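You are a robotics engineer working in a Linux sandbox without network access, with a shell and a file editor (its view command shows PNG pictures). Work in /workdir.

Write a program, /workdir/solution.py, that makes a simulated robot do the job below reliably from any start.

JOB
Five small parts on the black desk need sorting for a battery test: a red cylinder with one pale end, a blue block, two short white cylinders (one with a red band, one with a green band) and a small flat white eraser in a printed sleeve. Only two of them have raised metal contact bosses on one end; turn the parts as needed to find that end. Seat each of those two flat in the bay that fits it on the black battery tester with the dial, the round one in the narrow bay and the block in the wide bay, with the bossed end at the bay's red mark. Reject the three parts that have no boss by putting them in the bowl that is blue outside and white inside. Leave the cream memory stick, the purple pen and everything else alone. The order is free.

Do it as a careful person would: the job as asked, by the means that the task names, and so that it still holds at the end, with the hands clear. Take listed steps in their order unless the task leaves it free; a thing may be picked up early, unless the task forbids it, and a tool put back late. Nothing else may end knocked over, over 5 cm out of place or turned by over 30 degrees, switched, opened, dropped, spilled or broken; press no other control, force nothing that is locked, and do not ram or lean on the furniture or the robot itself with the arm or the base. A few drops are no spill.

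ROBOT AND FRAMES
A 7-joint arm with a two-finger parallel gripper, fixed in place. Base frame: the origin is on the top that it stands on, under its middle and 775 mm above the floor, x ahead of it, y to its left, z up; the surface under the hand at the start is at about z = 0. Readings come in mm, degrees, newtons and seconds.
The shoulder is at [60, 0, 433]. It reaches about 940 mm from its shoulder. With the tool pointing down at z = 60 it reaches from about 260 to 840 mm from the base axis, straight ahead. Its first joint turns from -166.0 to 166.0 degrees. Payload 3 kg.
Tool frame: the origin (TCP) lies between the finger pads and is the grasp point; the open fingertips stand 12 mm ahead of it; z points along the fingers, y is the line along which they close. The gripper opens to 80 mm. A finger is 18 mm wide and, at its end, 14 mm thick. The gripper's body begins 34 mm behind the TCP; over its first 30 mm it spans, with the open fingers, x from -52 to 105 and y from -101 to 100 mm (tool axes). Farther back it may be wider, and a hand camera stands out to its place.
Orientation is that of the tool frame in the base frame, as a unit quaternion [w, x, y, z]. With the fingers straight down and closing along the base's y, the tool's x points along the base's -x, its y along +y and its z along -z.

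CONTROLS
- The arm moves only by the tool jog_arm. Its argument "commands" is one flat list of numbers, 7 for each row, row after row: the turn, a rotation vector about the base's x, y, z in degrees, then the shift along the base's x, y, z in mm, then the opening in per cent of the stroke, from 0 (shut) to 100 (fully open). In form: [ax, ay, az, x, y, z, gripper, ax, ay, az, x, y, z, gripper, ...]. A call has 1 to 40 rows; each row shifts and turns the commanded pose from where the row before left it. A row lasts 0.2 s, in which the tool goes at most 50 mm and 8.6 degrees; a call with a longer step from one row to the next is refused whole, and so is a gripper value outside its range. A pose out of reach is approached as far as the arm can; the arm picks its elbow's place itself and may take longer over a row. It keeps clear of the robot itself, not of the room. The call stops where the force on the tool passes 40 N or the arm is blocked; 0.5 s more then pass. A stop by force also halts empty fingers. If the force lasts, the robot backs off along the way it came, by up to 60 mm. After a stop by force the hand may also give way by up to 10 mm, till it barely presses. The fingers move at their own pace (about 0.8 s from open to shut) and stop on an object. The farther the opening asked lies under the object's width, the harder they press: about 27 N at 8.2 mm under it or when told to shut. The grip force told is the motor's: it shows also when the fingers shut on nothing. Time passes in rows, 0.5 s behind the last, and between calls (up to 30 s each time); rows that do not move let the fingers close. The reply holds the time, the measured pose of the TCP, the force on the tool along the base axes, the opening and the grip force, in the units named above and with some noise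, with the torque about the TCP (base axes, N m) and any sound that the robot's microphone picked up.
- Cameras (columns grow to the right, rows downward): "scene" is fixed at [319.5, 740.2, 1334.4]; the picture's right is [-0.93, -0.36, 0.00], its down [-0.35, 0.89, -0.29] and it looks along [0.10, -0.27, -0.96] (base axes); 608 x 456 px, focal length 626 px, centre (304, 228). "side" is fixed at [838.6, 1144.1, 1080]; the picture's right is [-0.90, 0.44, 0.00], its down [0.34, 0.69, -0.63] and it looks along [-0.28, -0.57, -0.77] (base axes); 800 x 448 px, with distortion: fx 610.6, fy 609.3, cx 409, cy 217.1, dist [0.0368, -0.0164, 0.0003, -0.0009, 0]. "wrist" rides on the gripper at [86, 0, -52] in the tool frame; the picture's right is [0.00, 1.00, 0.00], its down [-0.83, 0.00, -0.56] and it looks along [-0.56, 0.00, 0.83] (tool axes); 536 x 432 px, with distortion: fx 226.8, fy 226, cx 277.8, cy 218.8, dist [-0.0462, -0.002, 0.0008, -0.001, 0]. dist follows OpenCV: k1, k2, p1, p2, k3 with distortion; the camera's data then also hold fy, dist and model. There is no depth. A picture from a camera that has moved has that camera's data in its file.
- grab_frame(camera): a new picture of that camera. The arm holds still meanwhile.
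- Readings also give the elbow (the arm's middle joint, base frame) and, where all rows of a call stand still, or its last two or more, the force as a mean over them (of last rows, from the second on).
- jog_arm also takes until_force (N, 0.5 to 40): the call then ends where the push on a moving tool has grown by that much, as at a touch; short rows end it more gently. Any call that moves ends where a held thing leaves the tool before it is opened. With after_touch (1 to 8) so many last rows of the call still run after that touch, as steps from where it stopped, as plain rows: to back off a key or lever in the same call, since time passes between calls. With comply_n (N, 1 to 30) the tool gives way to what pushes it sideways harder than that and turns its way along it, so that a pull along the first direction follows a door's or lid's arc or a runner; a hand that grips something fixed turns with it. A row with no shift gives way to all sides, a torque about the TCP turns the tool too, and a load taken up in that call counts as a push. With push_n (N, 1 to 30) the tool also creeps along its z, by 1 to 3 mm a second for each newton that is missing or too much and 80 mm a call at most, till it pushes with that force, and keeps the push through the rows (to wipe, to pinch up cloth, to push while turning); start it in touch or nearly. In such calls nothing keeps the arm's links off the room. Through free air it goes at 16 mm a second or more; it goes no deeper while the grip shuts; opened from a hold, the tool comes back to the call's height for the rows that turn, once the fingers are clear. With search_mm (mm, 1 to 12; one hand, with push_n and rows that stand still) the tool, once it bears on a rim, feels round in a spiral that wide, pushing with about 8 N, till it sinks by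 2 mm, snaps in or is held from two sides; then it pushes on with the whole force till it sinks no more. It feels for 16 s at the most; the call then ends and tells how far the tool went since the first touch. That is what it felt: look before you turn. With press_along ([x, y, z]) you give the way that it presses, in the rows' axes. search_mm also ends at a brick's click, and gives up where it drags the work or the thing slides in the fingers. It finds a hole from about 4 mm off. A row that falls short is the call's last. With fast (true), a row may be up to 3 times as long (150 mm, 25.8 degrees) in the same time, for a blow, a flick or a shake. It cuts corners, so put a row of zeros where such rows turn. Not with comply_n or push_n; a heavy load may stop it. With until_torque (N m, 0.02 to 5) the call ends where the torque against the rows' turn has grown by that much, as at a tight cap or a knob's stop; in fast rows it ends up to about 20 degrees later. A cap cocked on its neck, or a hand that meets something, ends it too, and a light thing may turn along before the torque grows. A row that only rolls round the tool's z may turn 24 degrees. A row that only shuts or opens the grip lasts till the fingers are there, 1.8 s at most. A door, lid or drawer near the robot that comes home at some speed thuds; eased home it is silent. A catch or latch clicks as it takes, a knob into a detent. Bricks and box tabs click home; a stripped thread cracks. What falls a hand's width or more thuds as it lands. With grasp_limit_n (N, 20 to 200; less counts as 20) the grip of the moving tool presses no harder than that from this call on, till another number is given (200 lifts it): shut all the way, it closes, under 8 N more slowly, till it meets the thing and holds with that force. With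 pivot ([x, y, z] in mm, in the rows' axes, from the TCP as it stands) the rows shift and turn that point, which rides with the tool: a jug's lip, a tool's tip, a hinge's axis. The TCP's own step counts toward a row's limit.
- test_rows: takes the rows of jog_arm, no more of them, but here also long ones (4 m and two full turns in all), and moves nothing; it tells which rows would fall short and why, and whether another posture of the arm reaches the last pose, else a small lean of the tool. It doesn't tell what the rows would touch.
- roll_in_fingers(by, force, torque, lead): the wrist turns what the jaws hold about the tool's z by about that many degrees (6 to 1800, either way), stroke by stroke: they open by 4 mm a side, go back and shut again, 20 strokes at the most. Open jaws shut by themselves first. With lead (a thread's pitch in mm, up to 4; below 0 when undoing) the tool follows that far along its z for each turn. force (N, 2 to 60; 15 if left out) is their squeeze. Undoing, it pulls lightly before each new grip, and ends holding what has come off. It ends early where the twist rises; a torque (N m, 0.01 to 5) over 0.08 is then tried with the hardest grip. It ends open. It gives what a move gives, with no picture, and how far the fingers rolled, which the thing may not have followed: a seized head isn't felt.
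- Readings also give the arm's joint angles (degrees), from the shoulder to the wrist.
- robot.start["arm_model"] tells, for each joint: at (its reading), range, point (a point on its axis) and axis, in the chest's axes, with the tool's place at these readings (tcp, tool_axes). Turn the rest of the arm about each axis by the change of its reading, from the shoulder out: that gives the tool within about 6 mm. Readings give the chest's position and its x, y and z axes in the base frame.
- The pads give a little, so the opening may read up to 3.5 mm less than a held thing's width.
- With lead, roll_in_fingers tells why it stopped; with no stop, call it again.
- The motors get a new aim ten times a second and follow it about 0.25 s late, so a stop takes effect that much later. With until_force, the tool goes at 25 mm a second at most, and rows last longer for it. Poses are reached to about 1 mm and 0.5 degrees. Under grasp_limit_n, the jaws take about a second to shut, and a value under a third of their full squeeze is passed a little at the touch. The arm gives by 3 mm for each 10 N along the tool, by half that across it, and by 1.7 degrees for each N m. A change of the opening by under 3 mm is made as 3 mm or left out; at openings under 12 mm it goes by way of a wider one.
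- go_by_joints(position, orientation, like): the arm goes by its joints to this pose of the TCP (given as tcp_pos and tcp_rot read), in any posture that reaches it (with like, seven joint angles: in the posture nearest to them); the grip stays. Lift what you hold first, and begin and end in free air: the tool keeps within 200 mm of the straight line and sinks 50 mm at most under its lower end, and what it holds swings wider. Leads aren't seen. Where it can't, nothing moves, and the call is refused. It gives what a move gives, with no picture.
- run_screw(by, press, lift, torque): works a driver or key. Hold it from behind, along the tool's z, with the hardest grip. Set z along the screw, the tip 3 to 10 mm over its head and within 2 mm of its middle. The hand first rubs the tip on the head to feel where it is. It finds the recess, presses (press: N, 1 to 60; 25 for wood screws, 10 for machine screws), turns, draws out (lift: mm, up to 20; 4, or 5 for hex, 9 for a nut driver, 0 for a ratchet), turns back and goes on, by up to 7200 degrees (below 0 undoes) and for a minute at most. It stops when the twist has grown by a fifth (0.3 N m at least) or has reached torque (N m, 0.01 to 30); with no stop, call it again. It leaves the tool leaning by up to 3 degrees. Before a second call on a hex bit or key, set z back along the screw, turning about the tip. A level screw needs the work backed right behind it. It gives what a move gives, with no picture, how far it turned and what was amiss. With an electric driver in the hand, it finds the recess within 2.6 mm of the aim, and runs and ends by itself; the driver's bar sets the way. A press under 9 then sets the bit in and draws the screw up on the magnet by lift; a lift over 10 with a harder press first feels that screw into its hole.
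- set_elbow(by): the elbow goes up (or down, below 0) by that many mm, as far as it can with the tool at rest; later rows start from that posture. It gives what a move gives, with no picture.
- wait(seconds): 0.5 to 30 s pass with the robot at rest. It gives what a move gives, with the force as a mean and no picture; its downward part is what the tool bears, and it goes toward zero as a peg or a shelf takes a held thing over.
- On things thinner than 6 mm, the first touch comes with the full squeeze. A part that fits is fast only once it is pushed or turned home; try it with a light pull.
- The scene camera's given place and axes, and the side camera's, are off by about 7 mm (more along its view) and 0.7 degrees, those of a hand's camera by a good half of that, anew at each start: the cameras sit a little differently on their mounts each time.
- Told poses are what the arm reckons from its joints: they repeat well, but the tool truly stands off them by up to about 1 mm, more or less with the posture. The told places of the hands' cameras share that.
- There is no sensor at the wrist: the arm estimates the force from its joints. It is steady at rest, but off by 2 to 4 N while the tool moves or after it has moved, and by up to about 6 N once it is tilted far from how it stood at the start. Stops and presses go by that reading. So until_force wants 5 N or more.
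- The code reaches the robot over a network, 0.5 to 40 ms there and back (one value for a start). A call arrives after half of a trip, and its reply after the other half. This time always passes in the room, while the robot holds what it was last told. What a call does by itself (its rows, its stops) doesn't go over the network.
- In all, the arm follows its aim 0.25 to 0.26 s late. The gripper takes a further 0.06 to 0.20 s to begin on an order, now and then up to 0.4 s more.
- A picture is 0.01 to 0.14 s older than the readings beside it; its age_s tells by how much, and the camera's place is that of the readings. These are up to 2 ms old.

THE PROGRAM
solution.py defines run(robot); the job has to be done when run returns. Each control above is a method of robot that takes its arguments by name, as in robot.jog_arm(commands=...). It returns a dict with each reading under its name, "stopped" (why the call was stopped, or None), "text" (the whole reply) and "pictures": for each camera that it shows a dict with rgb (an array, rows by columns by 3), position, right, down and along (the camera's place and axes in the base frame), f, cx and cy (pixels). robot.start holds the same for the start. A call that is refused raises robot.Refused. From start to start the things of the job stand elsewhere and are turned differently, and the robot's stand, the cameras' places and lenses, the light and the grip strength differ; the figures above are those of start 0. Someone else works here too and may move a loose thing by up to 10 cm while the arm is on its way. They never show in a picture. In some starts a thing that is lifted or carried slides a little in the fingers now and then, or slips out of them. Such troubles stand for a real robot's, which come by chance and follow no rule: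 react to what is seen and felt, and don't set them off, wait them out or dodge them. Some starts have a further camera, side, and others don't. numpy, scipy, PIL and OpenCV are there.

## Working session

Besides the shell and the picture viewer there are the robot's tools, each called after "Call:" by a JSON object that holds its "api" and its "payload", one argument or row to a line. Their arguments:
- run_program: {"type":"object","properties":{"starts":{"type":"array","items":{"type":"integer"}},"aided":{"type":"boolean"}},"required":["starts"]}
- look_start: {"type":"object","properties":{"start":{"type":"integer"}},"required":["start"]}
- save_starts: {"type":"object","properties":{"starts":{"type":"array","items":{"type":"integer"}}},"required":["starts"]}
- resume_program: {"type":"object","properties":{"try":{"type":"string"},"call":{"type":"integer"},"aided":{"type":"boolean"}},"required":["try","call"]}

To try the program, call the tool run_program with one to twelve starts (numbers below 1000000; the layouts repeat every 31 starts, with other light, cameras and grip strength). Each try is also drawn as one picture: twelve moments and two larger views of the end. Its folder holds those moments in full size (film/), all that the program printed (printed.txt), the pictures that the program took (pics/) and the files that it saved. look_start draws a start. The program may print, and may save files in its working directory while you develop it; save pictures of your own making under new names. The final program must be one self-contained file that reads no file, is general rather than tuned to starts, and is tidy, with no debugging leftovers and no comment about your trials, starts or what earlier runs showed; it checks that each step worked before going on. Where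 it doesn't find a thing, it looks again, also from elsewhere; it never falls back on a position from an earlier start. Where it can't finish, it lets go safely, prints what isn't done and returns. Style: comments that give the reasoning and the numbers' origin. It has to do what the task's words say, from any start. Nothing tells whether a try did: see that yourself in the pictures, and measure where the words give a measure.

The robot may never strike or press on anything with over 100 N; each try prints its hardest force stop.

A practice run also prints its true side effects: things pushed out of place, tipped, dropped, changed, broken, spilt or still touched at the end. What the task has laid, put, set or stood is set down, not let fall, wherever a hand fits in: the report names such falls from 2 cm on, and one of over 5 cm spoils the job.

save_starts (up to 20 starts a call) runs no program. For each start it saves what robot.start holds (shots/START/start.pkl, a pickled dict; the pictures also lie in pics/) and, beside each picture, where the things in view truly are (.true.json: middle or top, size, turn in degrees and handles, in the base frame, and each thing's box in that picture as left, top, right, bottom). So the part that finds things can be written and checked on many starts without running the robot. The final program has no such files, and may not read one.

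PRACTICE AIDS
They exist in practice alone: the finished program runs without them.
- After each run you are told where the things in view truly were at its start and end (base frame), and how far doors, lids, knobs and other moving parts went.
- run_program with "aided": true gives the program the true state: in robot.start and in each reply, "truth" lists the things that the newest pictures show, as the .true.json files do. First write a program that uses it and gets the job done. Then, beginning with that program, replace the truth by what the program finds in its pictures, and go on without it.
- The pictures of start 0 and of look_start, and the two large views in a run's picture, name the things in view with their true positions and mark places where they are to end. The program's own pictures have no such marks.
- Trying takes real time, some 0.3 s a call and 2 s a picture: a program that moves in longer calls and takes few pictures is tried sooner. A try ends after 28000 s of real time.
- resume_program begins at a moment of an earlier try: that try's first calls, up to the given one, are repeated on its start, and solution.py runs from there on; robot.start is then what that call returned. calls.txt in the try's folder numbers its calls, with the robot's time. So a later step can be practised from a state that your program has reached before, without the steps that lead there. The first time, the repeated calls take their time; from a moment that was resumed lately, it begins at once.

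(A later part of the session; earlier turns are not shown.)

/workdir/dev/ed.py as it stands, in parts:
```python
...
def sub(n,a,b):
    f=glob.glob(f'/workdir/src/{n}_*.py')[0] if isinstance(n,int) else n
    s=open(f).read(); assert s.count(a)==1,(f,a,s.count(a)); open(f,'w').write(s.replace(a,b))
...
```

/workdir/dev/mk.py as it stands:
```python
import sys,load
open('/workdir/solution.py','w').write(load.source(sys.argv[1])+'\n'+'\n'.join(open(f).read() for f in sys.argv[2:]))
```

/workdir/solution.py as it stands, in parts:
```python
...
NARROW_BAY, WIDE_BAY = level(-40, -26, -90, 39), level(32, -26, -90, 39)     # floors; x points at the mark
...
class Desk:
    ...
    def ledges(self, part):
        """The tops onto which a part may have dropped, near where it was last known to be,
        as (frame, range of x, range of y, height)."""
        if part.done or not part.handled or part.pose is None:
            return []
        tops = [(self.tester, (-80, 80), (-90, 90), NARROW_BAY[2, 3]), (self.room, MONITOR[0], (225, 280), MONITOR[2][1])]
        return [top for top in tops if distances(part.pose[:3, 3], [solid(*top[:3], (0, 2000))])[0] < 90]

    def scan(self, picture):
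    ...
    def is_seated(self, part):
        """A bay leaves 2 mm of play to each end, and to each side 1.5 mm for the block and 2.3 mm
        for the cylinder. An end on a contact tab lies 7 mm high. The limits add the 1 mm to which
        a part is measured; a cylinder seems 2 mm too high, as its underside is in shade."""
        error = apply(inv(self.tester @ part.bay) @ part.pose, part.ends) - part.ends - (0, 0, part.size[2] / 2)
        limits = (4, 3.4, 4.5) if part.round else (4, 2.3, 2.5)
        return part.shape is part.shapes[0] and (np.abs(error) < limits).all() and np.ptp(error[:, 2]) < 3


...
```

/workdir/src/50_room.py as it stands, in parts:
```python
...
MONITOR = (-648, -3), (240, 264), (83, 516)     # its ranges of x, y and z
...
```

```bash
cd /workdir; cat src/35_grasp.py src/45_motion.py; cat dev/sm.sh dev/d1.py dev/inj.py
```

```text
# ======================================================================================
# The parts, the tester and the bowl, and the ways to hold a part and to put it down.
# ======================================================================================

class Part:
    """One of the five parts. Its pose has x along its length, towards the bosses if any."""

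    def __init__(self, name, shapes, is_round, sure, bay=None):
        self.name, self.round, self.bay = name, is_round, bay
        self.shapes = shapes    # how it looks lying flat, and on its edge if it can land so
        self.shape = shapes[0]
        self.sure = sure        # the score of a close match that proves it
        self.pose = None        # where it was last known to be
        self.leads = []         # matches in the pictures so far that may be this part
        self.floor = 0.0        # the height that the fingertips have to stay above beside it
        self.clutter = []       # points on the things round it, which the fingers should miss
        self.snags = []         # the same, where the fingers came down on something unseen
        self.unseen = 0         # how often in a row it did not show from the pose before the grasp
        self.missed = 0         # how many searches of the whole desk did not find it
        self.handled = self.done = False

    @property
    def size(self):
        return self.shape.size

    @property
    def ends(self):
        return np.array([(-0.5, 0, 0), (0.5, 0, 0)]) * self.size

    def expect(self, pose, score=2.0):
        """Add a lead that comes from no picture, but from where the part should be."""
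        self.pose = pose
        self.leads.append(Match(self.shape, pose, score, 0.0, True, 1.0, 1.0))

    def outline(self, T):
        """Spheres that stand for the part at pose T: (centres, radius)."""
        radius = self.size.min() / 2
        reach = self.size / 2 - radius
        spots = np.array([(x, y, z) for x in (-1, -0.5, 0, 0.5, 1) for y, z in ((-1, -1), (1, 1))]) * reach
        return apply(T, spots), radius + (0 if self.round else 1.5)

    def solid(self, T=None):
        length, width, height = self.size / 2
        T = self.pose if T is None else T
        return solid(level(*T[:2, 3], heading(T), T[2, 3]), (-length, length), (-width, width), (-height, height))


# The tester's frame: origin under its middle, x to the right, y towards the dial. The red
# marks are at the bays' -y ends. All measures are from close pictures of it.
NARROW_BAY, WIDE_BAY = level(-40, -26, -90, 39), level(32, -26, -90, 39)     # floors; x points at the mark
TESTER_TOP, BAY_WALL = 34.0, 42.0
BOWL_RADIUS, BOWL_HEIGHT = 75.0, 68.0
CORD = 4.0          # the white cord's thickness
TIP_GAP = 1.3       # the tool stands up to 1 mm off its told pose, so the fingertips stop this short


def tester_solids(T):
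    """The case, the dial and button, and the two bays up to their contact tabs."""
    return [solid(T, (-75, 75), (-85, 85), (0, TESTER_TOP + 1)), solid(T, (-68, 60), (32, 82), (0, 43)),
            solid(T @ NARROW_BAY, (-30, 30), (-12, 12), (-7, 7)), solid(T @ WIDE_BAY, (-30, 30), (-19, 19), (-7, 7))]


def is_on_tester(pose):
    return pose is not None and TESTER_TOP < pose[2, 3] < 2 * BAY_WALL


def bowl_solid(centre, margin=0.0, hollow=False):
    return solid(shift(*centre), (0, 0), (0, 0), (0, BOWL_HEIGHT + margin), BOWL_RADIUS + margin, hollow)


def tip_height(tools, opening):
    """The height of the fingers' lowest corner; a finger ends 18 mm wide and 14 mm thick."""
    up = tools[..., 2, :]
    return up[..., 3] + FINGERTIP * up[..., 2] - 9 * np.abs(up[..., 0]) - (opening / 2 + 14) * np.abs(up[..., 1])


def span(part, skew):
    """How wide the part is between the pads when they are turned by `skew` from its sides."""
    length, width, _ = part.size
    s, c = np.abs(sin(skew)), np.abs(cos(skew))
    return np.minimum((24 * s + width) / np.maximum(c, 1e-3), length * s + width * c)


def approach(part, grasp):
    """The grasp with the poses before it, the first with the fingertips 32 mm higher, which
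    is above anything that lies flat. Backing off along the fingers also works under an
    overhang; on the tester the way is straight up, because of the bays' contact tabs."""
    back = 32 / np.maximum(-grasp[:, 2, 2], 0.6)
    return np.stack([shift(z=32 * share) @ grasp if part.floor else grasp @ shift(z=-back * share)
                     for share in (1, 0.5, 0)], 1)


def clutter_merit(part, grasp, opening):
    """A cost for fingers that come within 2.5 mm of clutter, on their way down or as they close.
    It is small where a finger merely comes to rest on the cord, which is thinner than any part."""
    points = np.array(part.clutter + part.snags)
    if not len(points):
        return 0.0
    x, y, z = np.moveaxis(apply(inv(grasp), points), -1, 0)
    beside, outside = np.maximum(np.abs(x) - 9, z - FINGERTIP), np.abs(y) - opening[:, None] / 2
    to_finger = np.maximum(beside, outside - 14 - (FINGERTIP - z) / 4)       # it thickens upward
    gap = np.where(points[:, 2] <= CORD, np.maximum(beside, outside), to_finger)
    return -8 * np.maximum(2.5 - gap.min(1), 0) - 4 * np.clip(2.5 - to_finger.min(1), 0, 3)


def any_grasp(part):
    """(family, bounds) of the ways to lift a part whose turn does not matter: by its sides,
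    by its ends, or in between, where it either swings into line or is held by its corners.
    Where the hand has no room over the part, it stands aside by `rake` with the fingers wider
    open, and one of them sweeps the part to the middle as they close."""
    length = part.size[0]

    def family(x):
        yaw, pitch, roll, offset, spare, rake = x.T
        skew = np.abs(wrap(yaw, 180))
        along = offset * (length / 2 - 7) * np.clip(1 - skew / 50, 0, 1)
        across = offset * 3 * np.clip(skew / 20 - 3, 0, 1)
        opening = np.minimum(span(part, skew) + 2 * spare, 80)
        rake = rake * np.abs(rake) * (80 - opening) / 2
        opening = opening + 2 * np.abs(rake)
        tool = hand_down(yaw, pitch, roll) @ shift(0, rake, -FINGERTIP)
        contact = 8 * sin(pitch)        # a leaning pad meets the part with its lower corner
        grasp = part.pose @ shift(along + contact * cos(yaw), across + contact * sin(yaw)) @ tool
        grasp = shift(z=part.floor + TIP_GAP - tip_height(grasp, opening)) @ grasp
        awkward = np.minimum(0.004 * skew ** 2, 2 + 0.03 * (90 - skew) ** 2)
        # A roll lifts one pad, and both should reach to 3 mm above the desk to hold a part of 7.
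        higher_pad = TIP_GAP + (opening + 14 - spare) * np.abs(grasp[:, 2, 1])
        # A part that is pushed beside its middle, or at a corner, turns away from the finger.
        sweeping = np.abs(rake) * (0.4 + 0.02 * along ** 2 + 0.1 * across ** 2 + 0.2 * awkward + part.round)
        cost = (np.minimum(awkward, 25 if part.round else 12) + 0.003 * pitch ** 2 + 0.05 * roll ** 2
                + 4 * np.maximum(higher_pad - 3, 0) ** 2 + 0.03 * along ** 2 + 0.4 * across ** 2
                + 0.8 * (7 - spare) ** 2 + sweeping)
        return approach(part, grasp), opening, clutter_merit(part, grasp, opening) - cost

    return family, [(-180, 180), (-40, 55), (-6, 6), (-1, 1), (3.5, 7), (-1, 1)]


def side_hold(part, flip, pitch, along, depth):
    """The tool in the part's frame when the pads lie on its sides and reach `depth` under its top."""
    rise = part.size[2] / 2 - depth + 9 * np.abs(sin(pitch))
    return shift(along + 5 * sin(pitch) * cos(flip), 0, rise) @ hand_down(flip, pitch) @ shift(z=-FINGERTIP)


def hold_merit(part, pitch, along, depth):
    """A cylinder needs the pads past its axis; the block is safe with 8 mm of its height. At
    a negative pitch the camera sees the held part end on, and can't tell whether it slid."""
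    short = np.maximum(11 - depth, 0) * 2 if part.round else np.maximum(8 - depth, 0)
    return -0.003 * pitch ** 2 - 0.02 * np.maximum(5 - pitch, 0) ** 2 - 0.02 * along ** 2 - 0.6 * short ** 2


def side_grasp(part, hold, along, skew, roll):
    """(poses, opening, merit) for getting that hold where the part lies. The hand may come
    skew to it, as the closing pads swing it into line while both their edges meet its sides."""
    length, width, _ = part.size
    roll = roll * part.round
    opening = span(part, skew) + 11
    grasp = part.pose @ shift(along) @ turn('z', skew) @ turn('x', roll) @ shift(-along) @ hold
    too_low = np.maximum(part.floor + TIP_GAP - tip_height(grasp, opening), 0)
    overhang = np.maximum(11 + width / 2 * np.abs(sin(skew)) - (length / 2 - np.abs(along)) * cos(skew), 0)
    merit = -0.004 * skew ** 2 - 0.03 * roll ** 2 - 30 * too_low - overhang * np.minimum(np.abs(skew) / 5, 4)
    return approach(part, shift(z=too_low) @ grasp), opening, merit + clutter_merit(part, grasp, opening)


def toppling(part):
    """(family, bounds) for laying the block flat from its edge. It is taken by its ends and
    turned 60 degrees about a lower edge, well past the 33 from which it tips by itself. The
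    poses are three for taking it and three for letting go."""
    length, width, height = part.size

    def family(x):
        side, pitch = np.sign(x[:, 0]), x[:, 1]
        grasp = part.pose @ shift(z=4) @ hand_down(90 * side, pitch)
        edge = part.pose @ shift(0, -side * width / 2, -height / 2)
        turned = edge @ turn('x', 60 * side) @ inv(edge) @ grasp
        opening = np.full(len(x), length + 12)
        turned = shift(z=np.maximum(part.floor + TIP_GAP - tip_height(turned, opening), 0)) @ turned
        poses = np.concatenate([approach(part, grasp), approach(part, turned)], 1)
        return poses, opening, clutter_merit(part, grasp, opening) + clutter_merit(part, turned, opening)

    return family, [(-1, 1), (-25, -5)]


SKEW_AND_LEAN = [(-50, 50), (-12, 12)]


def seat_bounds(part):
    return [(-30, 30) if part.round else (-12, 12), (-12, 12), (-20, 20), (-20, 20)]


def seating(part, bay, hold, roll, tail, dx=0.0, dy=0.0):
    """(poses, opening, merit) for letting go of the part in its bay. Where the hand has no
    room, the part is let go with one lower edge in place and the other a few mm up. It comes
    from (dx, dy) aside to just above the contact tabs, as the robot's stand may overhang."""
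    length, width, height = part.size / 2
    roll, tail = np.broadcast_arrays(roll, tail)
    edge = shift(np.sign(tail) * length, 0 if part.round else -np.sign(roll) * width, 0)
    if part.round:
        rest = edge @ turn('y', tail) @ inv(edge) @ shift(z=height) @ turn('x', roll)
    else:
        rest = edge @ turn('y', tail) @ turn('x', roll) @ inv(edge) @ shift(z=height)
    rest[:, :2, 3] /= 2       # as it settles, its middle goes only part of the way back over that edge
    opening = np.full(roll.shape, part.size[1] + 6)
    tool = bay @ rest @ hold
    lift = np.maximum(BAY_WALL + TIP_GAP - tip_height(tool, opening), 0.5)
    fall = rest[:, 2, 3] - height + lift
    poses = np.stack([shift(dx, dy, lift + 22) @ tool, shift(z=lift + 9) @ tool, shift(z=lift) @ tool], 1)
    return poses, opening, -1.6 * fall - 0.25 * fall ** 2 - 0.012 * roll ** 2 - 0.01 * (dx ** 2 + dy ** 2)


def laying(bowl, opening):
    """(family, bounds) of the ways to let go in the bowl. The gripper's body is wider than the
    bowl, so the fingertips get down to 46 mm under the rim at best, 15 mm over the floor."""
    def family(x):
        yaw, pitch, roll, dx, dy, up = x.T
        tool = shift(*bowl) @ shift(dx, dy, BOWL_HEIGHT - 43 + up) @ hand_down(yaw, pitch, roll) @ shift(z=-FINGERTIP)
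        merit = -2 * up - 0.01 * (dx ** 2 + dy ** 2) - 0.003 * pitch ** 2
        return np.stack([shift(z=rise) @ tool for rise in (60, 30, 0)], 1), np.full(len(x), opening), merit

    return family, [(-180, 180), (-40, 40), (-15, 15), (-25, 25), (-25, 25), (0, 25)]
# ======================================================================================
# Moving the arm.
# ======================================================================================

class Trouble(Exception):
    """A step did not work; the caller tries again or gives it up."""


class Arm:
    """The robot's controls, its latest readings, and what the fingers hold."""

    def __init__(self, robot):
        self.robot = robot
        self.rng = np.random.default_rng(1)
        self.note(robot.start)
        self.asked = self.width     # the opening last asked for, in mm
        self.load = None            # the outline of the held part in the tool frame
        self.shunned = []

    def note(self, reply, aim=None):
        self.q = np.array(reply['joint angles'], float)
        self.pose = shift(*reply['tcp_pos'])
        self.pose[:3, :3] = Rotation.from_quat(np.roll(reply['tcp_rot'], -1)).as_matrix()
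        self.width = float(reply['width'])
        # Rows count from the commanded pose, which friction keeps the tool up to 1 mm short of.
        there = aim is not None and not reply['stopped'] and norm((aim - self.pose)[:3, 3]) < 2.5
        self.aim = aim if there else self.pose
        return reply

    def rows(self, target, step):
        """Rows that lead straight to the target, `step` mm or 4 degrees at a time."""
        twist = np.degrees(Rotation.from_matrix(target[:3, :3] @ self.aim[:3, :3].T).as_rotvec())
        way = target[:3, 3] - self.aim[:3, 3]
        count = int(np.clip(np.ceil(max(norm(way) / step, norm(twist) / 4)), 1, 40))
        return [float(v) for v in (*twist / count, *way / count, self.asked / 0.8)] * count

    def can_jog(self, target):
        return 'fall short' not in self.robot.test_rows(commands=self.rows(target, 10))['text']

    def jog(self, target, step=10, feel=None):
        """Go straight to a pose nearby; with `feel`, stop at a touch of that many newtons. The
        joints' friction can feign a touch, so it counts only if a second push gets no further.
        Returns how many mm are missing."""
        options, missing = {'until_force': feel} if feel else {}, np.inf
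        for _ in range(3):
            reply = self.note(self.robot.jog_arm(commands=self.rows(target, step), **options), target)
            before, missing = missing, norm(self.pose[:3, 3] - target[:3, 3])
            if not (feel and reply['stopped']) or min(missing, before - missing) < 1.5:
                break
        return missing

    def grip(self, opening):
        self.asked = float(np.clip(opening, 0, 80))
        self.note(self.robot.jog_arm(commands=[0, 0, 0, 0, 0, 0, self.asked / 0.8]), self.aim)

    def check_load(self):
        """The fingers are told to shut, so they meet as soon as the part is gone."""
        if self.load is not None and self.width < 2.5:
            self.load = None
            raise Trouble('it slipped out of the fingers')

    def step_to(self, q):
        """Go straight to a posture nearby; one that can't be had is shunned from then on."""
        T = tool_pose(q)
        orientation = np.roll(Rotation.from_matrix(T[:3, :3]).as_quat(), 1).tolist()
        try:
            reply = self.robot.go_by_joints(position=T[:3, 3].tolist(), orientation=orientation, like=q.tolist())
            failed = self.note(reply, T)['stopped']
        except self.robot.Refused:
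            if travel(self.q, q) > 50:      # where the wrist passes straight, it takes only short steps
                return self.step_to((self.q + q) / 2) and self.step_to(q)
            failed = True
        self.check_load()
        if failed:
            self.shunned.append(q)
        return not failed

    def go(self, space, goal):
        """Go to a posture on a planned path, in pieces short enough for the robot to take
        each as a straight line of its joints. Returns whether it got there."""
        for _ in range(3):
            out, back = way_out(space, self.q, self.rng), way_out(space, goal, self.rng)
            ends, path = (out[-1], back[-1]), None
            if self.load is not None:
                path = plan_path(space.with_lane(*ends), *ends, self.rng)
            path = path or plan_path(space, *ends, self.rng)
            if path is None:
                break
            path = out[:-1] + path + back[::-1][1:]
            if all(self.step_to(q) for a, b in zip(path, path[1:]) for q in between(a, b, 330)[1:]):
                return True
            if travel(self.shunned[-1], goal) < 60:
                break
        return False

    def choose(self, space, family, bounds, samples, hurry=1.0):
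        """The best Choice that leaves a gap. The search is random, so in a tight spot it is repeated."""
        choices = []
        for _ in range(4):
            choice = choose_posture(space, family, bounds, self.q, self.rng, samples, hurry)
            if choice and choice.gap > LEAST_GAP:
                choices.append(choice)
                if choice.gap > 14 and choice.merit > -25:
                    break
        return max(choices, key=lambda choice: choice.score, default=None)
#!/bin/bash
# short digest of the notes of a run
for d in /workdir/runs/$1_start*; do echo "## $(basename $d) $(grep -c REFUSED $d/notes.txt) refused"; grep -E "${2:-PRINT|SHIFTED|STOPPED|FAILED|Trace|Error|END|False}" $d/notes.txt | cut -c1-${3:-150} | sed 's/the cylinder with the //; s/array//; s/stopped in row//; s/: the force on the tool//; s/PRINT Trouble with//'; done
DROP={'the eraser':lambda p,j:p[1]<256 and p[2]>520,
 'the red cylinder':lambda p,j:p[0]>-70,
 'the blue block':lambda p,j:p[0]>-100}
# ---- DEV: drop parts on purpose
_st=Arm.step_to
IRNG=np.random.default_rng(SEED if 'SEED' in globals() else 0)
DROPPED=set()
def st(a,q):
    name=DEV.get('part')
    if a.load is not None and name not in DROPPED and name in DROP:
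        job=DEV['job']; way=between(a.q,q,8); P=apply(inv(job.desk.room),link_frames(way)[:,7,:3,3])
        hit=[i for i in range(len(way)) if DROP[name](P[i],job)]
        if hit:
            DROPPED.add(name); _st(a,way[hit[0]]); N('INJECT drop at',P[hit[0]])
            a.grip(a.width+25); a.grip(0); a.check_load()
    return _st(a,q)
Arm.step_to=st
```

```bash
cd /workdir/dev; ls ../runs | tail -5; cat h.py | head -80; ./sm.sh 036
```

```text
035_start1005
035_start1031
035_start1036
036_start119
036_start130

# ---- DEV harness
import pickle,time,builtins,traceback
np.set_printoptions(suppress=True,linewidth=200,precision=1)
DEV=dict(truth=[],log=[],n=0,clock=0,job=None,calls=0,moves=[],at={})
def N(*a):
    with open('notes.txt','a') as f: builtins.print('[%d|%.0fs]'%(DEV['calls'],DEV['clock']),*a,file=f)
def print(*a): N("PRINT",*a)
TN={'the cylinder with the red band':'cartridge fuse','the cylinder with the green band':'cartridge fuse','the eraser':'eraser','the red cylinder':'aa cell','the blue block':'nine volt battery'}
def tpose(part,near):
    c=[t for t in DEV['truth'] if t['name']==TN[part.name]]
    if not c: return None,None
    t=min(c,key=lambda t:norm(t['centre']-near[:3,3])); return level(*t['centre'][:2],t['yaw']-(0 if part.name=='the eraser' else 90),t['centre'][2]),t
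def err(part,X):
    T,t=tpose(part,X)
    if T is None: return 'notruth'
    E=inv(T)@X; return 'err %s %.0fdeg tilt %s'%(E[:3,3],wrap(heading(E),180 if part.shape.symmetric else 360),t['tilt'])
def ttester():
    a=[t for t in DEV['truth'] if t['name']=='tester cell bay']; b=[t for t in DEV['truth'] if t['name']=='tester nine volt bay']
    if not(a and b): return None
    D=turn('z',a[0]['yaw']); o=(np.array(a[0]['top'])+np.array(b[0]['top']))/2-apply(D,[-4,-26,0]); D[:2,3]=o[:2]; return D
def perr(A,B): return 'none' if A is None or B is None else '%s %.1fdeg'%((inv(A)@B)[:2,3],heading(inv(A)@B))
class Spy:
    def __init__(s,r): s.r=r; s.start=r.start; s.Refused=r.Refused; DEV['truth']=r.start.get('truth',[])
    def __getattr__(s,k):
        def f(**kw):
            DEV['calls']+=1; j=DEV['job']; q0=j.arm.q; t0=DEV['clock']
            try: o=getattr(s.r,k)(**kw)
            except s.r.Refused as e: N('REFUSED',k,str(e)[:30],q0,np.array(kw.get('like',0)),j.arm.width,Space(STAND,j.arm.width).clearance(between(q0,np.array(kw.get('like',q0)))).min()); DEV['calls']-=1; DEV['moves'].append(dict(k='refused',q0=q0,q=np.array(kw.get('like',q0)),w=j.arm.width,load=j.arm.load)); raise
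            DEV['clock']=o.get('clock',DEV['clock'])
            if 'joint angles' in o: DEV['moves'].append(dict(k=k,call=DEV['calls'],q0=q0,q=np.array(o['joint angles']),dt=DEV['clock']-t0,w=o['width'],load=j.arm.load,truth=o.get('truth'),like=kw.get('like')))
            for t in o.get('truth',[]):
                if t['name'] in ('cereal bowl','battery tester','pen','memory stick','pocket camera','headphones'):
                    old=DEV['at'].setdefault(t['name'],t)
                    if norm(np.subtract(old['centre'],t['centre']))>1.8 or abs(wrap(old['yaw']-t['yaw']))>1.5: N('SHIFTED',t['name'],old['centre'],t['centre'],old['yaw'],t['yaw']); DEV['at'][t['name']]=t
            if o.get('stopped'): N('STOPPED',k,o['stopped'][:40],o.get('wrist_force'),o.get('tcp_pos'))
            if k=='grab_frame':
                DEV['truth']=o.get('truth',[]); DEV['n']+=1; j=DEV['job']; d=j.desk
                DEV['log'].append(dict(n=DEV['n'],call=DEV['calls'],cam=kw['camera'],data={a:b for a,b in o['pictures'][kw['camera']].items() if a!='rgb'},png=cv2.imencode('.png',np.asarray(o['pictures'][kw['camera']]['rgb']))[1],truth=DEV['truth'],q=j.arm.q,tool=j.arm.pose,width=j.arm.width,mount=d.mount,tester=d.tester,room=d.room,bowl=d.bowl,stack=[f.name for f in traceback.extract_stack() if f.name not in('f','g')][-7:],part=DEV.get('part')))
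            return o
        return f
def trace(owner,name,show):
    old=getattr(owner,name) if owner else globals()[name]
    def g(*a,**k):
        r=old(*a,**k); s=show(r,*a,**k)
        if s is not None: N(name,s)
        return r
    setattr(owner,name,g) if owner else globals().__setitem__(name,g)
_ji=Job.__init__
def ji(s,r): DEV['job']=s; DEV['D']=ttester(); _ji(s,r); N('room0',perr(DEV['D'],s.desk.room))
Job.__init__=ji
_ja=Job.attempt
def ja(s,p): DEV['part']=p.name; N('=====',p.name); return _ja(s,p)
Job.attempt=ja
trace(Desk,'get_bearings',lambda r,d:'room %s doubt %s tester %s leads %s'%(perr(DEV['D'],d.room),d.doubt,perr(DEV['D'],d.tester),[len(p.leads) for p in d.parts]))
trace(Desk,'fit_notes',lambda r,d:'#%d doubt %s end %s'%(DEV['n'],d.doubt,perr(DEV['D']@shift(0,250),d.room@shift(0,250))))
trace(Desk,'seek_bowl',lambda r,d,p:'#%d %s'%(DEV['n'],apply(inv(d.room),d.bowl)))
trace(Desk,'seek_tester',lambda r,d,p:'#%d %s'%(DEV['n'],perr(d.room,d.tester)))
trace(None,'fit_marks',lambda r,m,*a:'#%d %d/%d %s'%(DEV['n'],r[2],len(m),perr(ttester(),r[0])))
trace(Desk,'view',lambda r,d,sp,*a,**k:None if r else 'FAILED %s %s'%(apply(inv(d.room),sp.mean(0)),k))
trace(Desk,'scan',lambda r,d,p:'#%d '%DEV['n']+' '.join('%s:%.2f@%d,%d,%d'%(q.name.split()[-2 if 'band' in q.name else -1],m.score,*apply(inv(d.room),m.pose[:3,3])) for q,m in r))
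trace(Desk,'measure_on_level',lambda r,d,p,*a:'%s %s clutter %d'%(r,err(p,p.pose) if r else '',len(p.clutter)))
trace(Desk,'measure_on_tester',lambda r,d,p,*a:'%s %s'%(r,err(p,p.pose)))
def _seated(r,d,p):
    if p.pose[2,3]<30: return None
    T,t=tpose(p,p.pose); D=ttester()
    return '%s ends %s true %s'%(r,(apply(inv(d.tester@p.bay)@p.pose,np.array([(-.5,0,0),(.5,0,0)])*p.size)-np.array([(-.5,0,.5),(.5,0,.5)])*p.size).ravel(),None if T is None or D is None else ((inv(D@p.bay)@T)[:3,3],round(heading(inv(D@p.bay)@T)),t['tilt'],t['foot_top_z']))
trace(Desk,'is_seated',_seated)
trace(Job,'drift',lambda r,j,p:'#%d moved %.1f unseen %d %s'%(DEV['n'],norm((r@p.pose-p.pose)[:3,3]),p.unseen,err(p,r@p.pose)))
trace(Job,'pick',lambda r,j,p,c,*w:'x %s gap %.0f width %.1f'%(c.x,c.gap,j.arm.width))
trace(Job,'go',lambda r,j,c:None if j.arm.load is None else 'x %s gap %.0f'%(c.x,c.gap))
trace(None,'find_slide',lambda r,pic,p,h:'#%d %s -> %s'%(DEV['n'],r and round(r,1),err(p,pic.tool@inv(h)@shift(r if abs(r)>2.5 else r/3))))
trace(None,'new_in_bowl',lambda r,*a:'#%d %d'%(DEV['n'],r))
trace(Arm,'jog',lambda r,a,*x:None if r<1.2 else 'missing %.1f'%r)
trace(Arm,'go',lambda r,*a:None if r else 'FAILED')
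trace(None,'way_out',lambda r,sp,*a:None if len(r)==1 else sp.clearance(r))
_run=run
def run(robot):
    t=time.process_time()
    try: _run(Spy(robot))
## 036_start119 0 refused
[88|213s]  the eraser: it slipped out of the fingers.
[125|322s]  the red cylinder: it slipped out of the fingers.
[165|441s]  the blue block: it slipped out of the fingers.
[178|504s]  the blue block: the fingers did not close on it squarely.
[188|544s]  the blue block: there is no room for the hand.
[191|555s] STOPPED jog_arm  5  [-0.1, -1.2, 0.5] [295.1, 240.2, 23.7]
[211|624s]  the blue block: there is no room for the hand.
[249|727s] END cpu 551
## 036_start130 0 refused
[87|206s]  the eraser: it slipped out of the fingers.
[95|256s]  the eraser: it is not where it was.
[97|271s] measure_on_level False  clutter 0
[139|382s]  the red cylinder: it slipped out of the fingers.
[145|406s] is_seated False ends [-17.4 -19.5  -3.3 -17.4 -21.1  -3. ] true (([-17. , -19.9,   2. ]), -1, 90, [33.0, 49.0])
[152|443s] STOPPED jog_arm  1  [0.4, 0.1, 3.8] [245.0, 237.9, 61.5]
[154|445s]  the red cylinder: the fingers did not close on it squarely.
[158|450s] is_seated False ends [-17.1 -25.7  -4.8 -17.4 -21.1  -3. ] true (([-16.3, -22. ,   2. ]), 6, 90, [32.0, 50.0])
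[192|561s]  the blue block: it slipped out of the fingers.
[223|668s] is_seated False ends [-0.1 -2.7  1.1 -0.1 -3.6  2.2] true (([ 0.7, -2.2,  7. ]), 0, 90, [37.0, 55.0])
[251|720s] END cpu 503
```

```bash
cd /workdir/dev; sed -n '/\[125|/,$p' ../runs/036_start119/notes.txt | sed -n '/165|441/,$p' | cut -c1-170 | head -70; echo; sed -n '/\[139|/,/\[175|/p' ../runs/036_start130/notes.txt | cut -c1-170 | head -40
```

```text
[165|441s] PRINT Trouble with the blue block: it slipped out of the fingers.
[165|441s] ===== the blue block
[167|443s] scan #34 cylinder:1.87@-40,-25,46 cylinder:1.87@-40,-25,46 cylinder:1.87@-40,-25,46 block:1.87@-100,9,8
[169|463s] scan #35 cylinder:1.88@-40,-24,46 cylinder:1.88@-40,-24,46 block:1.83@-100,10,8
[169|463s] measure_on_level True err [-0.1  0.9 -0.5] -0deg tilt 90 clutter 0
[172|497s] drift #36 moved 0.1 unseen 0 err [-0.1  0.8 -0.5] -0deg tilt 90
[178|504s] PRINT Trouble with the blue block: the fingers did not close on it squarely.
[178|504s] ===== the blue block
[180|506s] scan #37 cylinder:1.83@-40,-25,46 cylinder:1.82@-39,-25,46 block:1.85@-101,13,8
[180|506s] measure_on_level True err [ 0.3  0.5 -0.5] -0deg tilt 90 clutter 0
[183|538s] drift #38 moved 0.5 unseen 0 err [ 0.3  1.  -0.5] 0deg tilt 90
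[188|544s] pick x [-50.    6.9] gap 10 width 26.1
[188|544s] PRINT Trouble with the blue block: there is no room for the hand.
[191|555s] STOPPED jog_arm stopped in row 5: the force on the tool  [-0.1, -1.2, 0.5] [295.1, 240.2, 23.7]
[194|558s] ===== the red cylinder
[196|564s] fit_marks #39 5/5 [0.7 0.1] 0.1deg
[198|567s] fit_marks #40 5/5 [0.5 0.3] 0.1deg
[198|567s] measure_on_tester True err [-1.1  0.1  1.8] -0deg tilt 90
[198|567s] is_seated True ends [ 0.6 -1.4  2.   0.5 -2.3  1.6] true (array([ 1.4, -1.5,  7. ]), -1, 90, [37.0, 55.0])
[198|567s] ===== the blue block
[200|569s] scan #41 block:1.87@-120,7,8
[200|569s] measure_on_level True err [ 0.1 -0.3 -0.5] 1deg tilt 90 clutter 0
[203|602s] drift #42 moved 0.5 unseen 0 err [ 0.1  0.1 -0.5] 0deg tilt 90
[208|608s] pick x [-7.9  2.3] gap 25 width 25.5
[210|624s] go x [ 8.7  0.  11.1 -0.5] gap 2
[211|624s] find_slide #43 -0.5 -> err [-0.8  0.9  0. ] 1deg tilt 91
[211|624s] fit_marks #43 1/1 [0.6 0.3] 0.1deg
[211|624s] PRINT Trouble with the blue block: there is no room for the hand.
[218|645s] ===== the blue block
[220|647s] scan #44 block:1.83@-120,8,8
[220|647s] measure_on_level True err [-0.8  0.1 -0.5] -0deg tilt 90 clutter 0
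[223|679s] drift #45 moved 0.3 unseen 0 err [-0.8  0.4 -0.5] -0deg tilt 90
[228|685s] jog missing 1.3
[228|685s] pick x [-1.3 -7.4] gap 25 width 25.2
[228|685s] way_out [ 4.9 40. ]
[231|702s] go x [7.9 0.1 7.1 0.5] gap 4
[232|702s] find_slide #46 0.1 -> err [-0.6  0.1  0.4] 0deg tilt 92
[232|702s] fit_marks #46 1/1 [1.  0.8] 0.1deg
[240|712s] fit_marks #47 3/3 [0.8 0.6] 0.0deg
[242|715s] fit_marks #48 1/1 [0.8 0.4] 0.0deg
[242|715s] measure_on_tester True err [-0.4  0.  -0.2] 0deg tilt 90
[242|715s] is_seated True ends [-0.7 -0.   0.9 -0.7 -0.1 -0.2] true (array([-0.7,  0.8,  9. ]), 0, 90, [39.0, 56.0])
[242|715s] ===== the red cylinder
[244|718s] fit_marks #49 3/3 [0.3 0.1] 0.1deg
[246|721s] fit_marks #50 1/1 [ 0.8 -0. ] 0.1deg
[246|721s] measure_on_tester True err [-0.9  0.4  1.6] 0deg tilt 90
[246|721s] is_seated True ends [ 0.4 -1.6  1.8  0.4 -2.3  1.5] true (array([ 1.4, -1.5,  7. ]), -1, 90, [37.0, 55.0])
[249|727s] END cpu 551

[139|382s] PRINT Trouble with the red cylinder: it slipped out of the fingers.
[139|382s] ===== the red cylinder
[141|385s] scan #31 cylinder:1.87@-59,-6,46 cylinder:1.87@-59,-6,46 block:1.87@-146,54,8
[143|402s] fit_marks #32 5/5 [0.8 0.3] -0.2deg
[145|406s] fit_marks #33 6/6 [ 0.4 -0.4] -0.2deg
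[145|406s] measure_on_tester True err [-0.3 -0.1  1.9] -1deg tilt 90
[145|406s] is_seated False ends [-17.4 -19.5  -3.3 -17.4 -21.1  -3. ] true (array([-17. , -19.9,   2. ]), -1, 90, [33.0, 49.0])
[148|439s] drift #34 moved 0.4 unseen 0 err [-0.3 -0.5  1.9] -1deg tilt 90
[152|443s] STOPPED jog_arm stopped in row 1: the force on the tool  [0.4, 0.1, 3.8] [245.0, 237.9, 61.5]
[154|445s] PRINT Trouble with the red cylinder: the fingers did not close on it squarely.
[154|445s] ===== the red cylinder
[156|447s] fit_marks #35 5/5 [0.4 0.2] -0.2deg
[158|450s] fit_marks #36 5/5 [ 0.7 -0.2] -0.2deg
[158|450s] measure_on_tester True err [-1.1 -0.7  1.1] -1deg tilt 90
[158|450s] is_seated False ends [-17.1 -25.7  -4.8 -17.4 -21.1  -3. ] true (array([-16.3, -22. ,   2. ]), 6, 90, [32.0, 50.0])
[161|483s] drift #37 moved 0.3 unseen 0 err [-1.1 -0.9  1.1] -1deg tilt 90
[166|489s] pick x [1.7 0.1] gap 25 width 11.3
[167|493s] go x [14.6 -5.5  2.1 -2.3] gap 25
[168|493s] find_slide #38 -1.0 -> err [-1.  -0.5  3. ] -3deg tilt 87
[168|493s] fit_marks #38 4/4 [0.4 0.4] -0.2deg
[176|502s] fit_marks #39 4/4 [0.4 0.3] -0.3deg
[178|506s] fit_marks #40 3/3 [0.6 0. ] -0.1deg
[178|506s] measure_on_tester True err [-0.9  0.   1.4] -0deg tilt 90
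[178|506s] is_seated True ends [-0.  -2.6  1.5 -0.  -2.7  1.4] true (array([ 0.7, -2.2,  7. ]), 0, 90, [37.0, 55.0])
[178|506s] ===== the blue block
[180|508s] scan #41 block:1.89@-146,55,8 eraser:1.64@157,-90,6
[180|508s] measure_on_level True err [ 0.6 -0.9 -0.5] -0deg tilt 90 clutter 0
[183|537s] drift #42 moved 0.5 unseen 0 err [ 0.6 -0.4 -0.5] -1deg tilt 90
[188|542s] pick x [-0.7  4.5] gap 24 width 24.8
[188|542s] way_out [ 6.5 40. ]
[190|559s] INJECT drop at [-97.3   1.4  70. ]
[192|561s] PRINT Trouble with the blue block: it slipped out of the fingers.
[192|561s] ===== the blue block
[194|563s] scan #43 cylinder:1.84@-40,-23,46 block:1.82@-108,24,8
[196|591s] scan #44 cylinder:1.82@-40,-24,46 cylinder:1.83@-40,-24,46 block:1.85@-108,24,8
[196|591s] measure_on_level True err [ 0.2  0.5 -0.5] -0deg tilt 90 clutter 0
[199|624s] drift #45 moved 0.0 unseen 0 err [ 0.2  0.5 -0.5] -1deg tilt 90
[204|630s] pick x [-7.2  7.4] gap 25 width 25.1
[204|630s] way_out [ 7.4 40. ]
[207|646s] go x [ 8.1 -0.   8.7 -1.5] gap 3
```

```bash
cd /workdir/dev; cat ed.py; cat > e1.py <<'EOF'
from ed import *
sub('60','''        tops = [(self.tester, (-80, 80), (-90, 90), NARROW_BAY[2, 3]), (self.room, MONITOR[0], (225, 280), MONITOR[2][1])]
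''','''        tops = [(self.tester, (-80, 80), (-90, 90), NARROW_BAY[2, 3]),
                (self.room, MONITOR[0], (225, 280), MONITOR[2][1])]
''')
sub('60','''        for the cylinder. An end on a contact tab lies 7 mm high. The limits add the 1 mm to which
        a part is measured; a cylinder seems 2 mm too high, as its underside is in shade."""''','''        for the cylinder. An end on a contact tab lies 7 mm high. The limits add the 1 to 2 mm to
        which a part is measured; a cylinder seems 2 mm too high, as its underside is in shade."""''')
sub('60','limits = (4, 3.4, 4.5) if part.round','limits = (4, 4.3, 4.5) if part.round')
EOF
python3 e1.py; python3 mk.py 99; awk 'length>120' ../solution.py; python3 -m pyflakes ../solution.py 2>&1 | head; wc ../solution.py; cat ../src/40_camera.py ../src/50_room.py
```

```text
import glob
def sub(n,a,b):
    f=glob.glob(f'/workdir/src/{n}_*.py')[0] if isinstance(n,int) else n
    s=open(f).read(); assert s.count(a)==1,(f,a,s.count(a)); open(f,'w').write(s.replace(a,b))
def cut(n,a,b,new):
    f=glob.glob(f'/workdir/src/{n}_*.py')[0] if isinstance(n,int) else n
    s=open(f).read(); assert s.count(a)==1,(f,a,s.count(a)); i=s.index(a); j=len(s) if b is None else s.index(b,i+1); open(f,'w').write(s[:i]+new+s[j:])
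        tops = [(self.tester, (-80, 80), (-90, 90), NARROW_BAY[2, 3]), (self.room, MONITOR[0], (225, 280), MONITOR[2][1])]
python3.13: No module named pyflakes
  2073  14140 107147 ../solution.py
# ======================================================================================
# Pictures.
# ======================================================================================

def told_pose(data):
    """A camera's pose as the robot tells it: x to the right, y down and z along the view."""
    pose = shift(*data['position'])
    pose[:3, :3] = Rotation.from_matrix(np.array([data['right'], data['down'], data['along']], float).T).as_matrix()
    return pose


def white_balanced(rgb):
    """The colours without the cast of light and camera. Every view is full of the black desk,
    whose red and blue are 1.08 and 1.01 times its green in the mean over many lights."""
    pixels = cv2.blur(rgb, (5, 5))[::4, ::4].reshape(-1, 3)
    bright = pixels.max(1)
    desk = pixels[(bright > 8) & (bright < 60) & (bright < 1.7 * pixels.min(1))]
    if len(desk) < 200:
        return rgb
    return np.minimum(rgb * (np.float32([1.08, 1, 1.01]) / np.median(desk / desk[:, 1:2], 0)), 255)


class Picture:
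    """One picture with its camera, and with the arm as it stood. The hand's camera is placed
    by its `mount` in the tool frame, which can be calibrated; a fixed one as it is told."""

    def __init__(self, data, arm, mount=None):
        self.rgb = white_balanced(np.array(data['rgb'], np.float32)[..., :3])
        self.tool = arm.pose
        self.pose = told_pose(data) if mount is None else self.tool @ mount
        self.focal = np.array([data['f'], data.get('fy', data['f'])], float)
        self.centre = np.array([data['cx'], data['cy']], float)
        self.dist = np.array(data.get('dist', [0] * 5), float)
        self.size = np.array(self.rgb.shape[1::-1])
        self.robot = self.robot_mask(arm.q, arm.width)
        self.hidden = self.robot

    @property
    def place(self):
        return self.pose[:3, 3]

    def project(self, points, pose=None):
        """Pixels (... x 2) of points; those behind or far beside the camera land far outside."""
        pose = self.pose if pose is None else pose
        p = (np.asarray(points, float) - pose[:3, 3]) @ pose[:3, :3]
        depth = np.maximum(p[..., 2], 1e-3)
        x, y = p[..., 0] / depth, p[..., 1] / depth
        k1, k2, p1, p2, k3 = self.dist
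        r2 = np.minimum(x * x + y * y, 3.0)
        gain = 1 + r2 * (k1 + r2 * (k2 + r2 * k3))
        x, y = np.clip(x, -9, 9), np.clip(y, -9, 9)
        return np.stack([x * gain + 2 * p1 * x * y + p2 * (r2 + 2 * x * x),
                         y * gain + 2 * p2 * x * y + p1 * (r2 + 2 * y * y)], -1) * self.focal + self.centre

    def rays(self, pixels):
        pixels = np.asarray(pixels, float)
        K = np.array([[self.focal[0], 0, self.centre[0]], [0, self.focal[1], self.centre[1]], [0, 0, 1]])
        flat = cv2.undistortPointsIter(pixels.reshape(-1, 1, 2), K, self.dist, None, None, (3, 20, 1e-7))[:, 0]
        return unit(np.c_[flat, np.ones(len(flat))] @ self.pose[:3, :3].T).reshape(pixels.shape[:-1] + (3,))

    def on_level(self, pixels, z):
        rays = self.rays(pixels)
        return self.place + rays * ((z - self.place[2]) / np.minimum(rays[..., 2:], -1e-3))

    def shows(self, points):
        pixels = self.project(points)
        u, v = np.moveaxis(np.clip(pixels, 0, self.size - 1).astype(int), -1, 0)
        return ((pixels > 6) & (pixels < self.size - 7)).all(-1) & ~self.hidden[v, u]

    def grain(self, points):
        """About how many mm a pixel covers at these points."""
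        return (points - self.place) @ self.pose[:3, 2] / self.focal[0]

    def hide(self, solids, floor=0.0):
        """Mark the pixels that show the arm or one of these solids instead of the level `floor`."""
        v, u = np.mgrid[1:self.size[1]:3, 1:self.size[0]:3]
        rays = self.rays(np.dstack([u, v]))
        run = cast(self.place, rays, solids).min(-1)
        blocked = run * np.maximum(-rays[..., 2], 1e-3) < self.place[2] - floor - 1
        self.hidden = self.robot | (cv2.resize(blocked.astype(np.float32), tuple(map(int, self.size))) > 0.1)

    def robot_mask(self, posture, opening):
        """The pixels that the arm may cover, with a margin for the camera's own error."""
        centres = sphere_centres(link_frames(posture), opening + 3)[0]     # the fingers' corners stand out
        far = norm(centres - self.place, axis=1)
        on_hand = far.min() < 40
        mask = np.zeros(self.size[::-1], np.uint8)
        ring = np.linspace(0, 2 * np.pi, 16)[:, None]
        for centre, radius, distance, link in zip(centres, SPHERES[:, 4], far, SPHERE_LINK):
            way = (centre - self.place) / distance
            if distance < radius + 25 or way @ self.pose[:3, 2] < 0.35:
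                continue
            radius += 3 if on_hand and link == 7 else 6 + 0.012 * distance
            side = unit(np.cross(way, self.pose[:3, 0]))
            outline = self.project(centre + radius * (np.cos(ring) * side + np.sin(ring) * np.cross(way, side)))
            cv2.fillConvexPoly(mask, cv2.convexHull(np.round(outline).astype(np.int32)), 1)
        return mask > 0


def in_sight(places, points, solids):
    """Whether no solid lies between each place and each point; both broadcast as ... x 3."""
    way = points - places
    return cast(places, unit(way), solids).min(-1) > norm(way, axis=-1) - 6


def viewing(mount, opening, spots, solids, distance, side=(0, 0), slack=12, yaw=(-180, 180)):
    """(family, bounds) of hand poses whose camera shows the spots in the part of its picture
    above the fingers, from about that distance and from within about `slack` degrees of a
    `side`, which is (heading, angle off the vertical)."""
    target = spots.mean(0)
    wanted = (turn('z', side[0]) @ turn('y', side[1]))[:3, 2]

    def family(x):
        yaw, pitch, roll, u, v, far = x.T
        camera = hand_down(yaw, pitch, roll) @ mount
        way = (camera[:, :3, :3] @ unit(np.c_[u, v, np.ones(len(x))])[..., None])[..., 0]
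        camera[:, :3, 3] = target - way * (far * distance)[:, None]
        p = apply(inv(camera), spots)
        framed = (np.abs(p[..., 0]) < p[..., 2]) & (p[..., 1] > -0.85 * p[..., 2]) & (p[..., 1] < 0.28 * p[..., 2])
        seen = (framed & in_sight(camera[:, None, :3, 3], spots, solids)).mean(1)
        off = np.degrees(np.arccos(np.clip(-way @ wanted, -1, 1)))
        merit = 60 * (seen - 1) - 0.15 / slack * np.maximum(off - slack, 0) ** 2 - 30 * np.log(far) ** 2
        return (camera @ inv(mount))[:, None], np.full(len(x), opening), merit - 0.001 * (pitch ** 2 + 3 * roll ** 2)

    return family, [yaw, (-15, 55), (-30, 30), (-0.4, 0.4), (-0.55, 0.1), (0.75, 1.8)]


def triangulate(places, points):
    """Where the rays from several cameras' places through their own guesses of some points meet."""
    rays = unit(np.array(points) - np.array(places)[:, None])
    across = np.eye(3) - rays[..., :, None] * rays[..., None, :]
    return np.linalg.solve(across.sum(0), (across @ np.array(places)[:, None, :, None]).sum(0))[..., 0]
# ======================================================================================
# The room. Its furniture was measured once, in a frame of its own: x along the desk to the
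# right, y towards the wall. Where the robot stands in it is found from the pictures.
# ======================================================================================

NOTES = [(-596, 77), (-514, 62), (-411, 62), (-241, 62), (-145, 70), (-66, 69)]     # x, z; 74 mm square
MONITOR = (-648, -3), (240, 264), (83, 516)     # its ranges of x, y and z
DARK, LIGHT, ORANGE, YELLOW = range(4)
# How likely each of these four colours is on a kind of surface.
SURFACES = {'floor': (0.15, 0.08, 0.75, 0.02), 'black': (0.90, 0.07, 0.02, 0.01), 'wall': (0.45, 0.42, 0.04, 0.09),
            'piano': (0.70, 0.13, 0.15, 0.02), 'screen': (0.10, 0.74, 0.08, 0.08), 'note': (0.12, 0.15, 0.03, 0.70),
            'unknown': (0.52, 0.24, 0.20, 0.04)}


def room_surfaces(R):
    """What the cameras see of the room at pose R, as (solid, kind of surface)."""
    return [(solid(R, (-1000, 352), (-140, 505), (-30, 0)), 'black'),
            (solid(R, (-3000, 3000), (530, 560), (-775, 2000)), 'wall'),
            (solid(R, (352, 3000), (-140, 530), (-775, 0)), 'unknown'),
            (solid(R, (-3000, -1000), (-140, 530), (-775, 0)), 'unknown'),
            (solid(R @ level(-28, -178, -32), (0, 1200), (-540, 0), (-30, 110)), 'piano'),
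            (solid(R @ level(222, 324, -20), (-93, 93), (-105, 105), (0, 342)), 'black'),
            (solid(R, *MONITOR), 'black'),
            (solid(R, (-507, -30), (239, 240), (232, 500)), 'screen'),
            *[(solid(R, (x - 37, x + 37), (239, 240), (z - 37, z + 37)), 'note') for x, z in NOTES]]


def desk_top(R):
    return solid(R, (-1000, 1500), (-140, 530), (-100, 0))


def furniture(R):
    """All that stands on or by the desk and is high enough to be in the hand's way."""
    return [solid(R, (-3000, 3000), (525, 700), (-100, 2000)),                          # wall
            solid(R, *MONITOR),
            solid(R, (-547, -104), (264, 289), (143, 421)),                             # its back
            solid(R, (-3, 4), (245, 259), (230, 248)),                                  # its button
            solid(R, (-635, -28), (238, 241), (24, 83)),                                # its notes
            solid(R, (-326, -326), (290, 321), (0, 299), 20),                           # its column
            solid(R, (-326, -326), (316, 316), (0, 13), 101),                           # its foot
            solid(R @ level(-294, 291, 60), (20, 120), (-4, 4), (60, 170)),             # its cable
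            solid(R @ level(-294, 291, 62), (120, 200), (-4, 4), (0, 80)),
            solid(R @ level(222, 324, -20), (-93, 93), (-105, 105), (0, 342)),          # speaker
            solid(R @ level(217, 308, -20), (-108, 108), (-113, 113), (0, 44)),         # its pad
            solid(R @ level(120, 166, 6), (-30, 30), (-16, 16), (0, 47)),               # pocket camera
            solid(R, (260, 480), (120, 260), (0, 65)),                                  # odds and ends
            solid(R, (470, 1000), (170, 530), (0, 200)),                                # printer
            solid(R, (-513, -513), (71, 71), (0, 92), 105),                             # headphones
            solid(R, (-900, -620), (-100, 200), (0, 80)),                               # audio interface
            solid(R @ level(-28, -175, -32), (0, 1200), (-540, 0), (-50, 115))]         # piano


def colour_classes(rgb):
    red, green, blue = np.moveaxis(cv2.GaussianBlur(rgb, (0, 0), 1.0) + 10, -1, 0)
    bright = np.maximum(red, green)
    orange = (red > 1.5 * blue) & (red > 1.17 * green) & (bright > 100)
    yellow = (green > 1.25 * blue) & (red < 1.15 * green) & (bright > 100)
    return np.select([orange, yellow, bright > 135], [ORANGE, YELLOW, LIGHT], DARK)


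def room_evidence(picture, count, rng, sharpness):
    """Random rays of a picture, most of them near colour borders, with the colour they show."""
    classes = colour_classes(picture.rgb)
    telling = np.where(classes == YELLOW, 3, 1).astype(np.float32)
    border = cv2.morphologyEx(classes.astype(np.uint8), cv2.MORPH_GRADIENT, np.ones((3, 3))) > 0
    chance = (cv2.GaussianBlur(border * telling, (0, 0), sharpness) + 0.02) * ~picture.robot
    v, u = np.unravel_index(rng.choice(chance.size, count, p=chance.ravel() / chance.sum(dtype=float)), chance.shape)
    rays = picture.rays(np.c_[u, v])
    free = np.isinf(cast(picture.place, rays, STAND).min(1))
    return np.broadcast_to(picture.place, rays.shape)[free], rays[free], classes[v, u][free]


def fit_room(pictures, guess, spread, rng):
    """The room's pose that best explains the pictures' colours, within `spread` (mm, degrees)
    of a guess: the one with the highest mean log likelihood of a ray."""
    solids, kinds = zip(*room_surfaces(np.eye(4)))
    table = np.log([SURFACES[kind] for kind in (*kinds, 'floor', 'unknown')])
    middle = np.array([-130.0, 100.0, 0.0])

    def poses(x):
        return guess @ level(x[:, 0] + middle[0], x[:, 1] + middle[1], x[:, 2]) @ shift(*-middle)

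    def rate(x, evidence):
        places, rays, seen = evidence
        scores = []
        for back in np.array_split(inv(poses(x)), len(x) * len(seen) // 20000 + 1):
            if len(back):
                runs = cast(apply(back, places), rays @ back[:, :3, :3].transpose(0, 2, 1), solids)
                # Rays that run flat meet the far side of the room, which isn't modelled.
                missed = np.where(rays[:, 2] < -0.5, len(solids), len(solids) + 1)
                hit = np.where(np.isinf(runs.min(-1)), missed, runs.argmin(-1))
                scores.append(table[hit, seen].mean(1))
        return np.concatenate(scores)

    def gather(count, sharpness):
        each = [room_evidence(picture, count // len(pictures), rng, sharpness) for picture in pictures]
        return [np.concatenate(a) for a in zip(*each)]

    size = np.array([spread[0], spread[0], spread[1]], float)
    wide = spread[0] > 100
    x = rng.uniform(-size, size, (2500 if wide else 60, 3))
    stages = [(500, 30, 60, (60, 40, 25)), (1500, 10, 15, (25, 12))] if wide else []
    for count, sharpness, keep, steps in stages + [(4000, 3, 6, (12, 6, 3, 1.5, 0.8))]:
        evidence = gather(count, sharpness)
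        score = rate(x, evidence)
        for step in steps:
            best = np.argsort(-score)[:keep]
            young = np.repeat(x[best], 6, 0) + rng.normal(size=(6 * keep, 3)) * step * np.array([1, 1, 0.15])
            x, score = np.r_[x[best], young], np.r_[score[best], rate(young, evidence)]
        x = x[np.argsort(-score)[:2 * keep]]
    return poses(x[:1])[0]


def find_room(pictures, rng):
    """The first picture is the scene camera's, which looks at the part of the desk to be worked on."""
    x, y, _ = pictures[0].on_level(pictures[0].centre, 0)
    return fit_room(pictures, shift(x + 130, y - 100), (400, 180), rng)Traceback (most recent call last):
  File "/workdir/dev/e1.py", line 2, in <module>
    sub('60','''        tops = [(self.tester, (-80, 80), (-90, 90), NARROW_BAY[2, 3]), (self.room, MONITOR[0], (225, 280), MONITOR[2][1])]
    ~~~^^^^^^^^^^^^^^^^^^^^^^^^^^^^^^^^^^^^^^^^^^^^^^^^^^^^^^^^^^^^^^^^^^^^^^^^^^^^^^^^^^^^^^^^^^^^^^^^^^^^^^^^^^^^^^^^^^^^^^^^^^^^^^^^^^^
    ''','''        tops = [(self.tester, (-80, 80), (-90, 90), NARROW_BAY[2, 3]),
    ^^^^^^^^^^^^^^^^^^^^^^^^^^^^^^^^^^^^^^^^^^^^^^^^^^^^^^^^^^^^^^^^^^^^^^^^^^^^^
                    (self.room, MONITOR[0], (225, 280), MONITOR[2][1])]
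                    ^^^^^^^^^^^^^^^^^^^^^^^^^^^^^^^^^^^^^^^^^^^^^^^^^^^
    ''')
    ^^^^
  File "/workdir/dev/ed.py", line 4, in sub
    s=open(f).read(); assert s.count(a)==1,(f,a,s.count(a)); open(f,'w').write(s.replace(a,b))
      ~~~~^^^
FileNotFoundError: [Errno 2] No such file or directory: '60'
```

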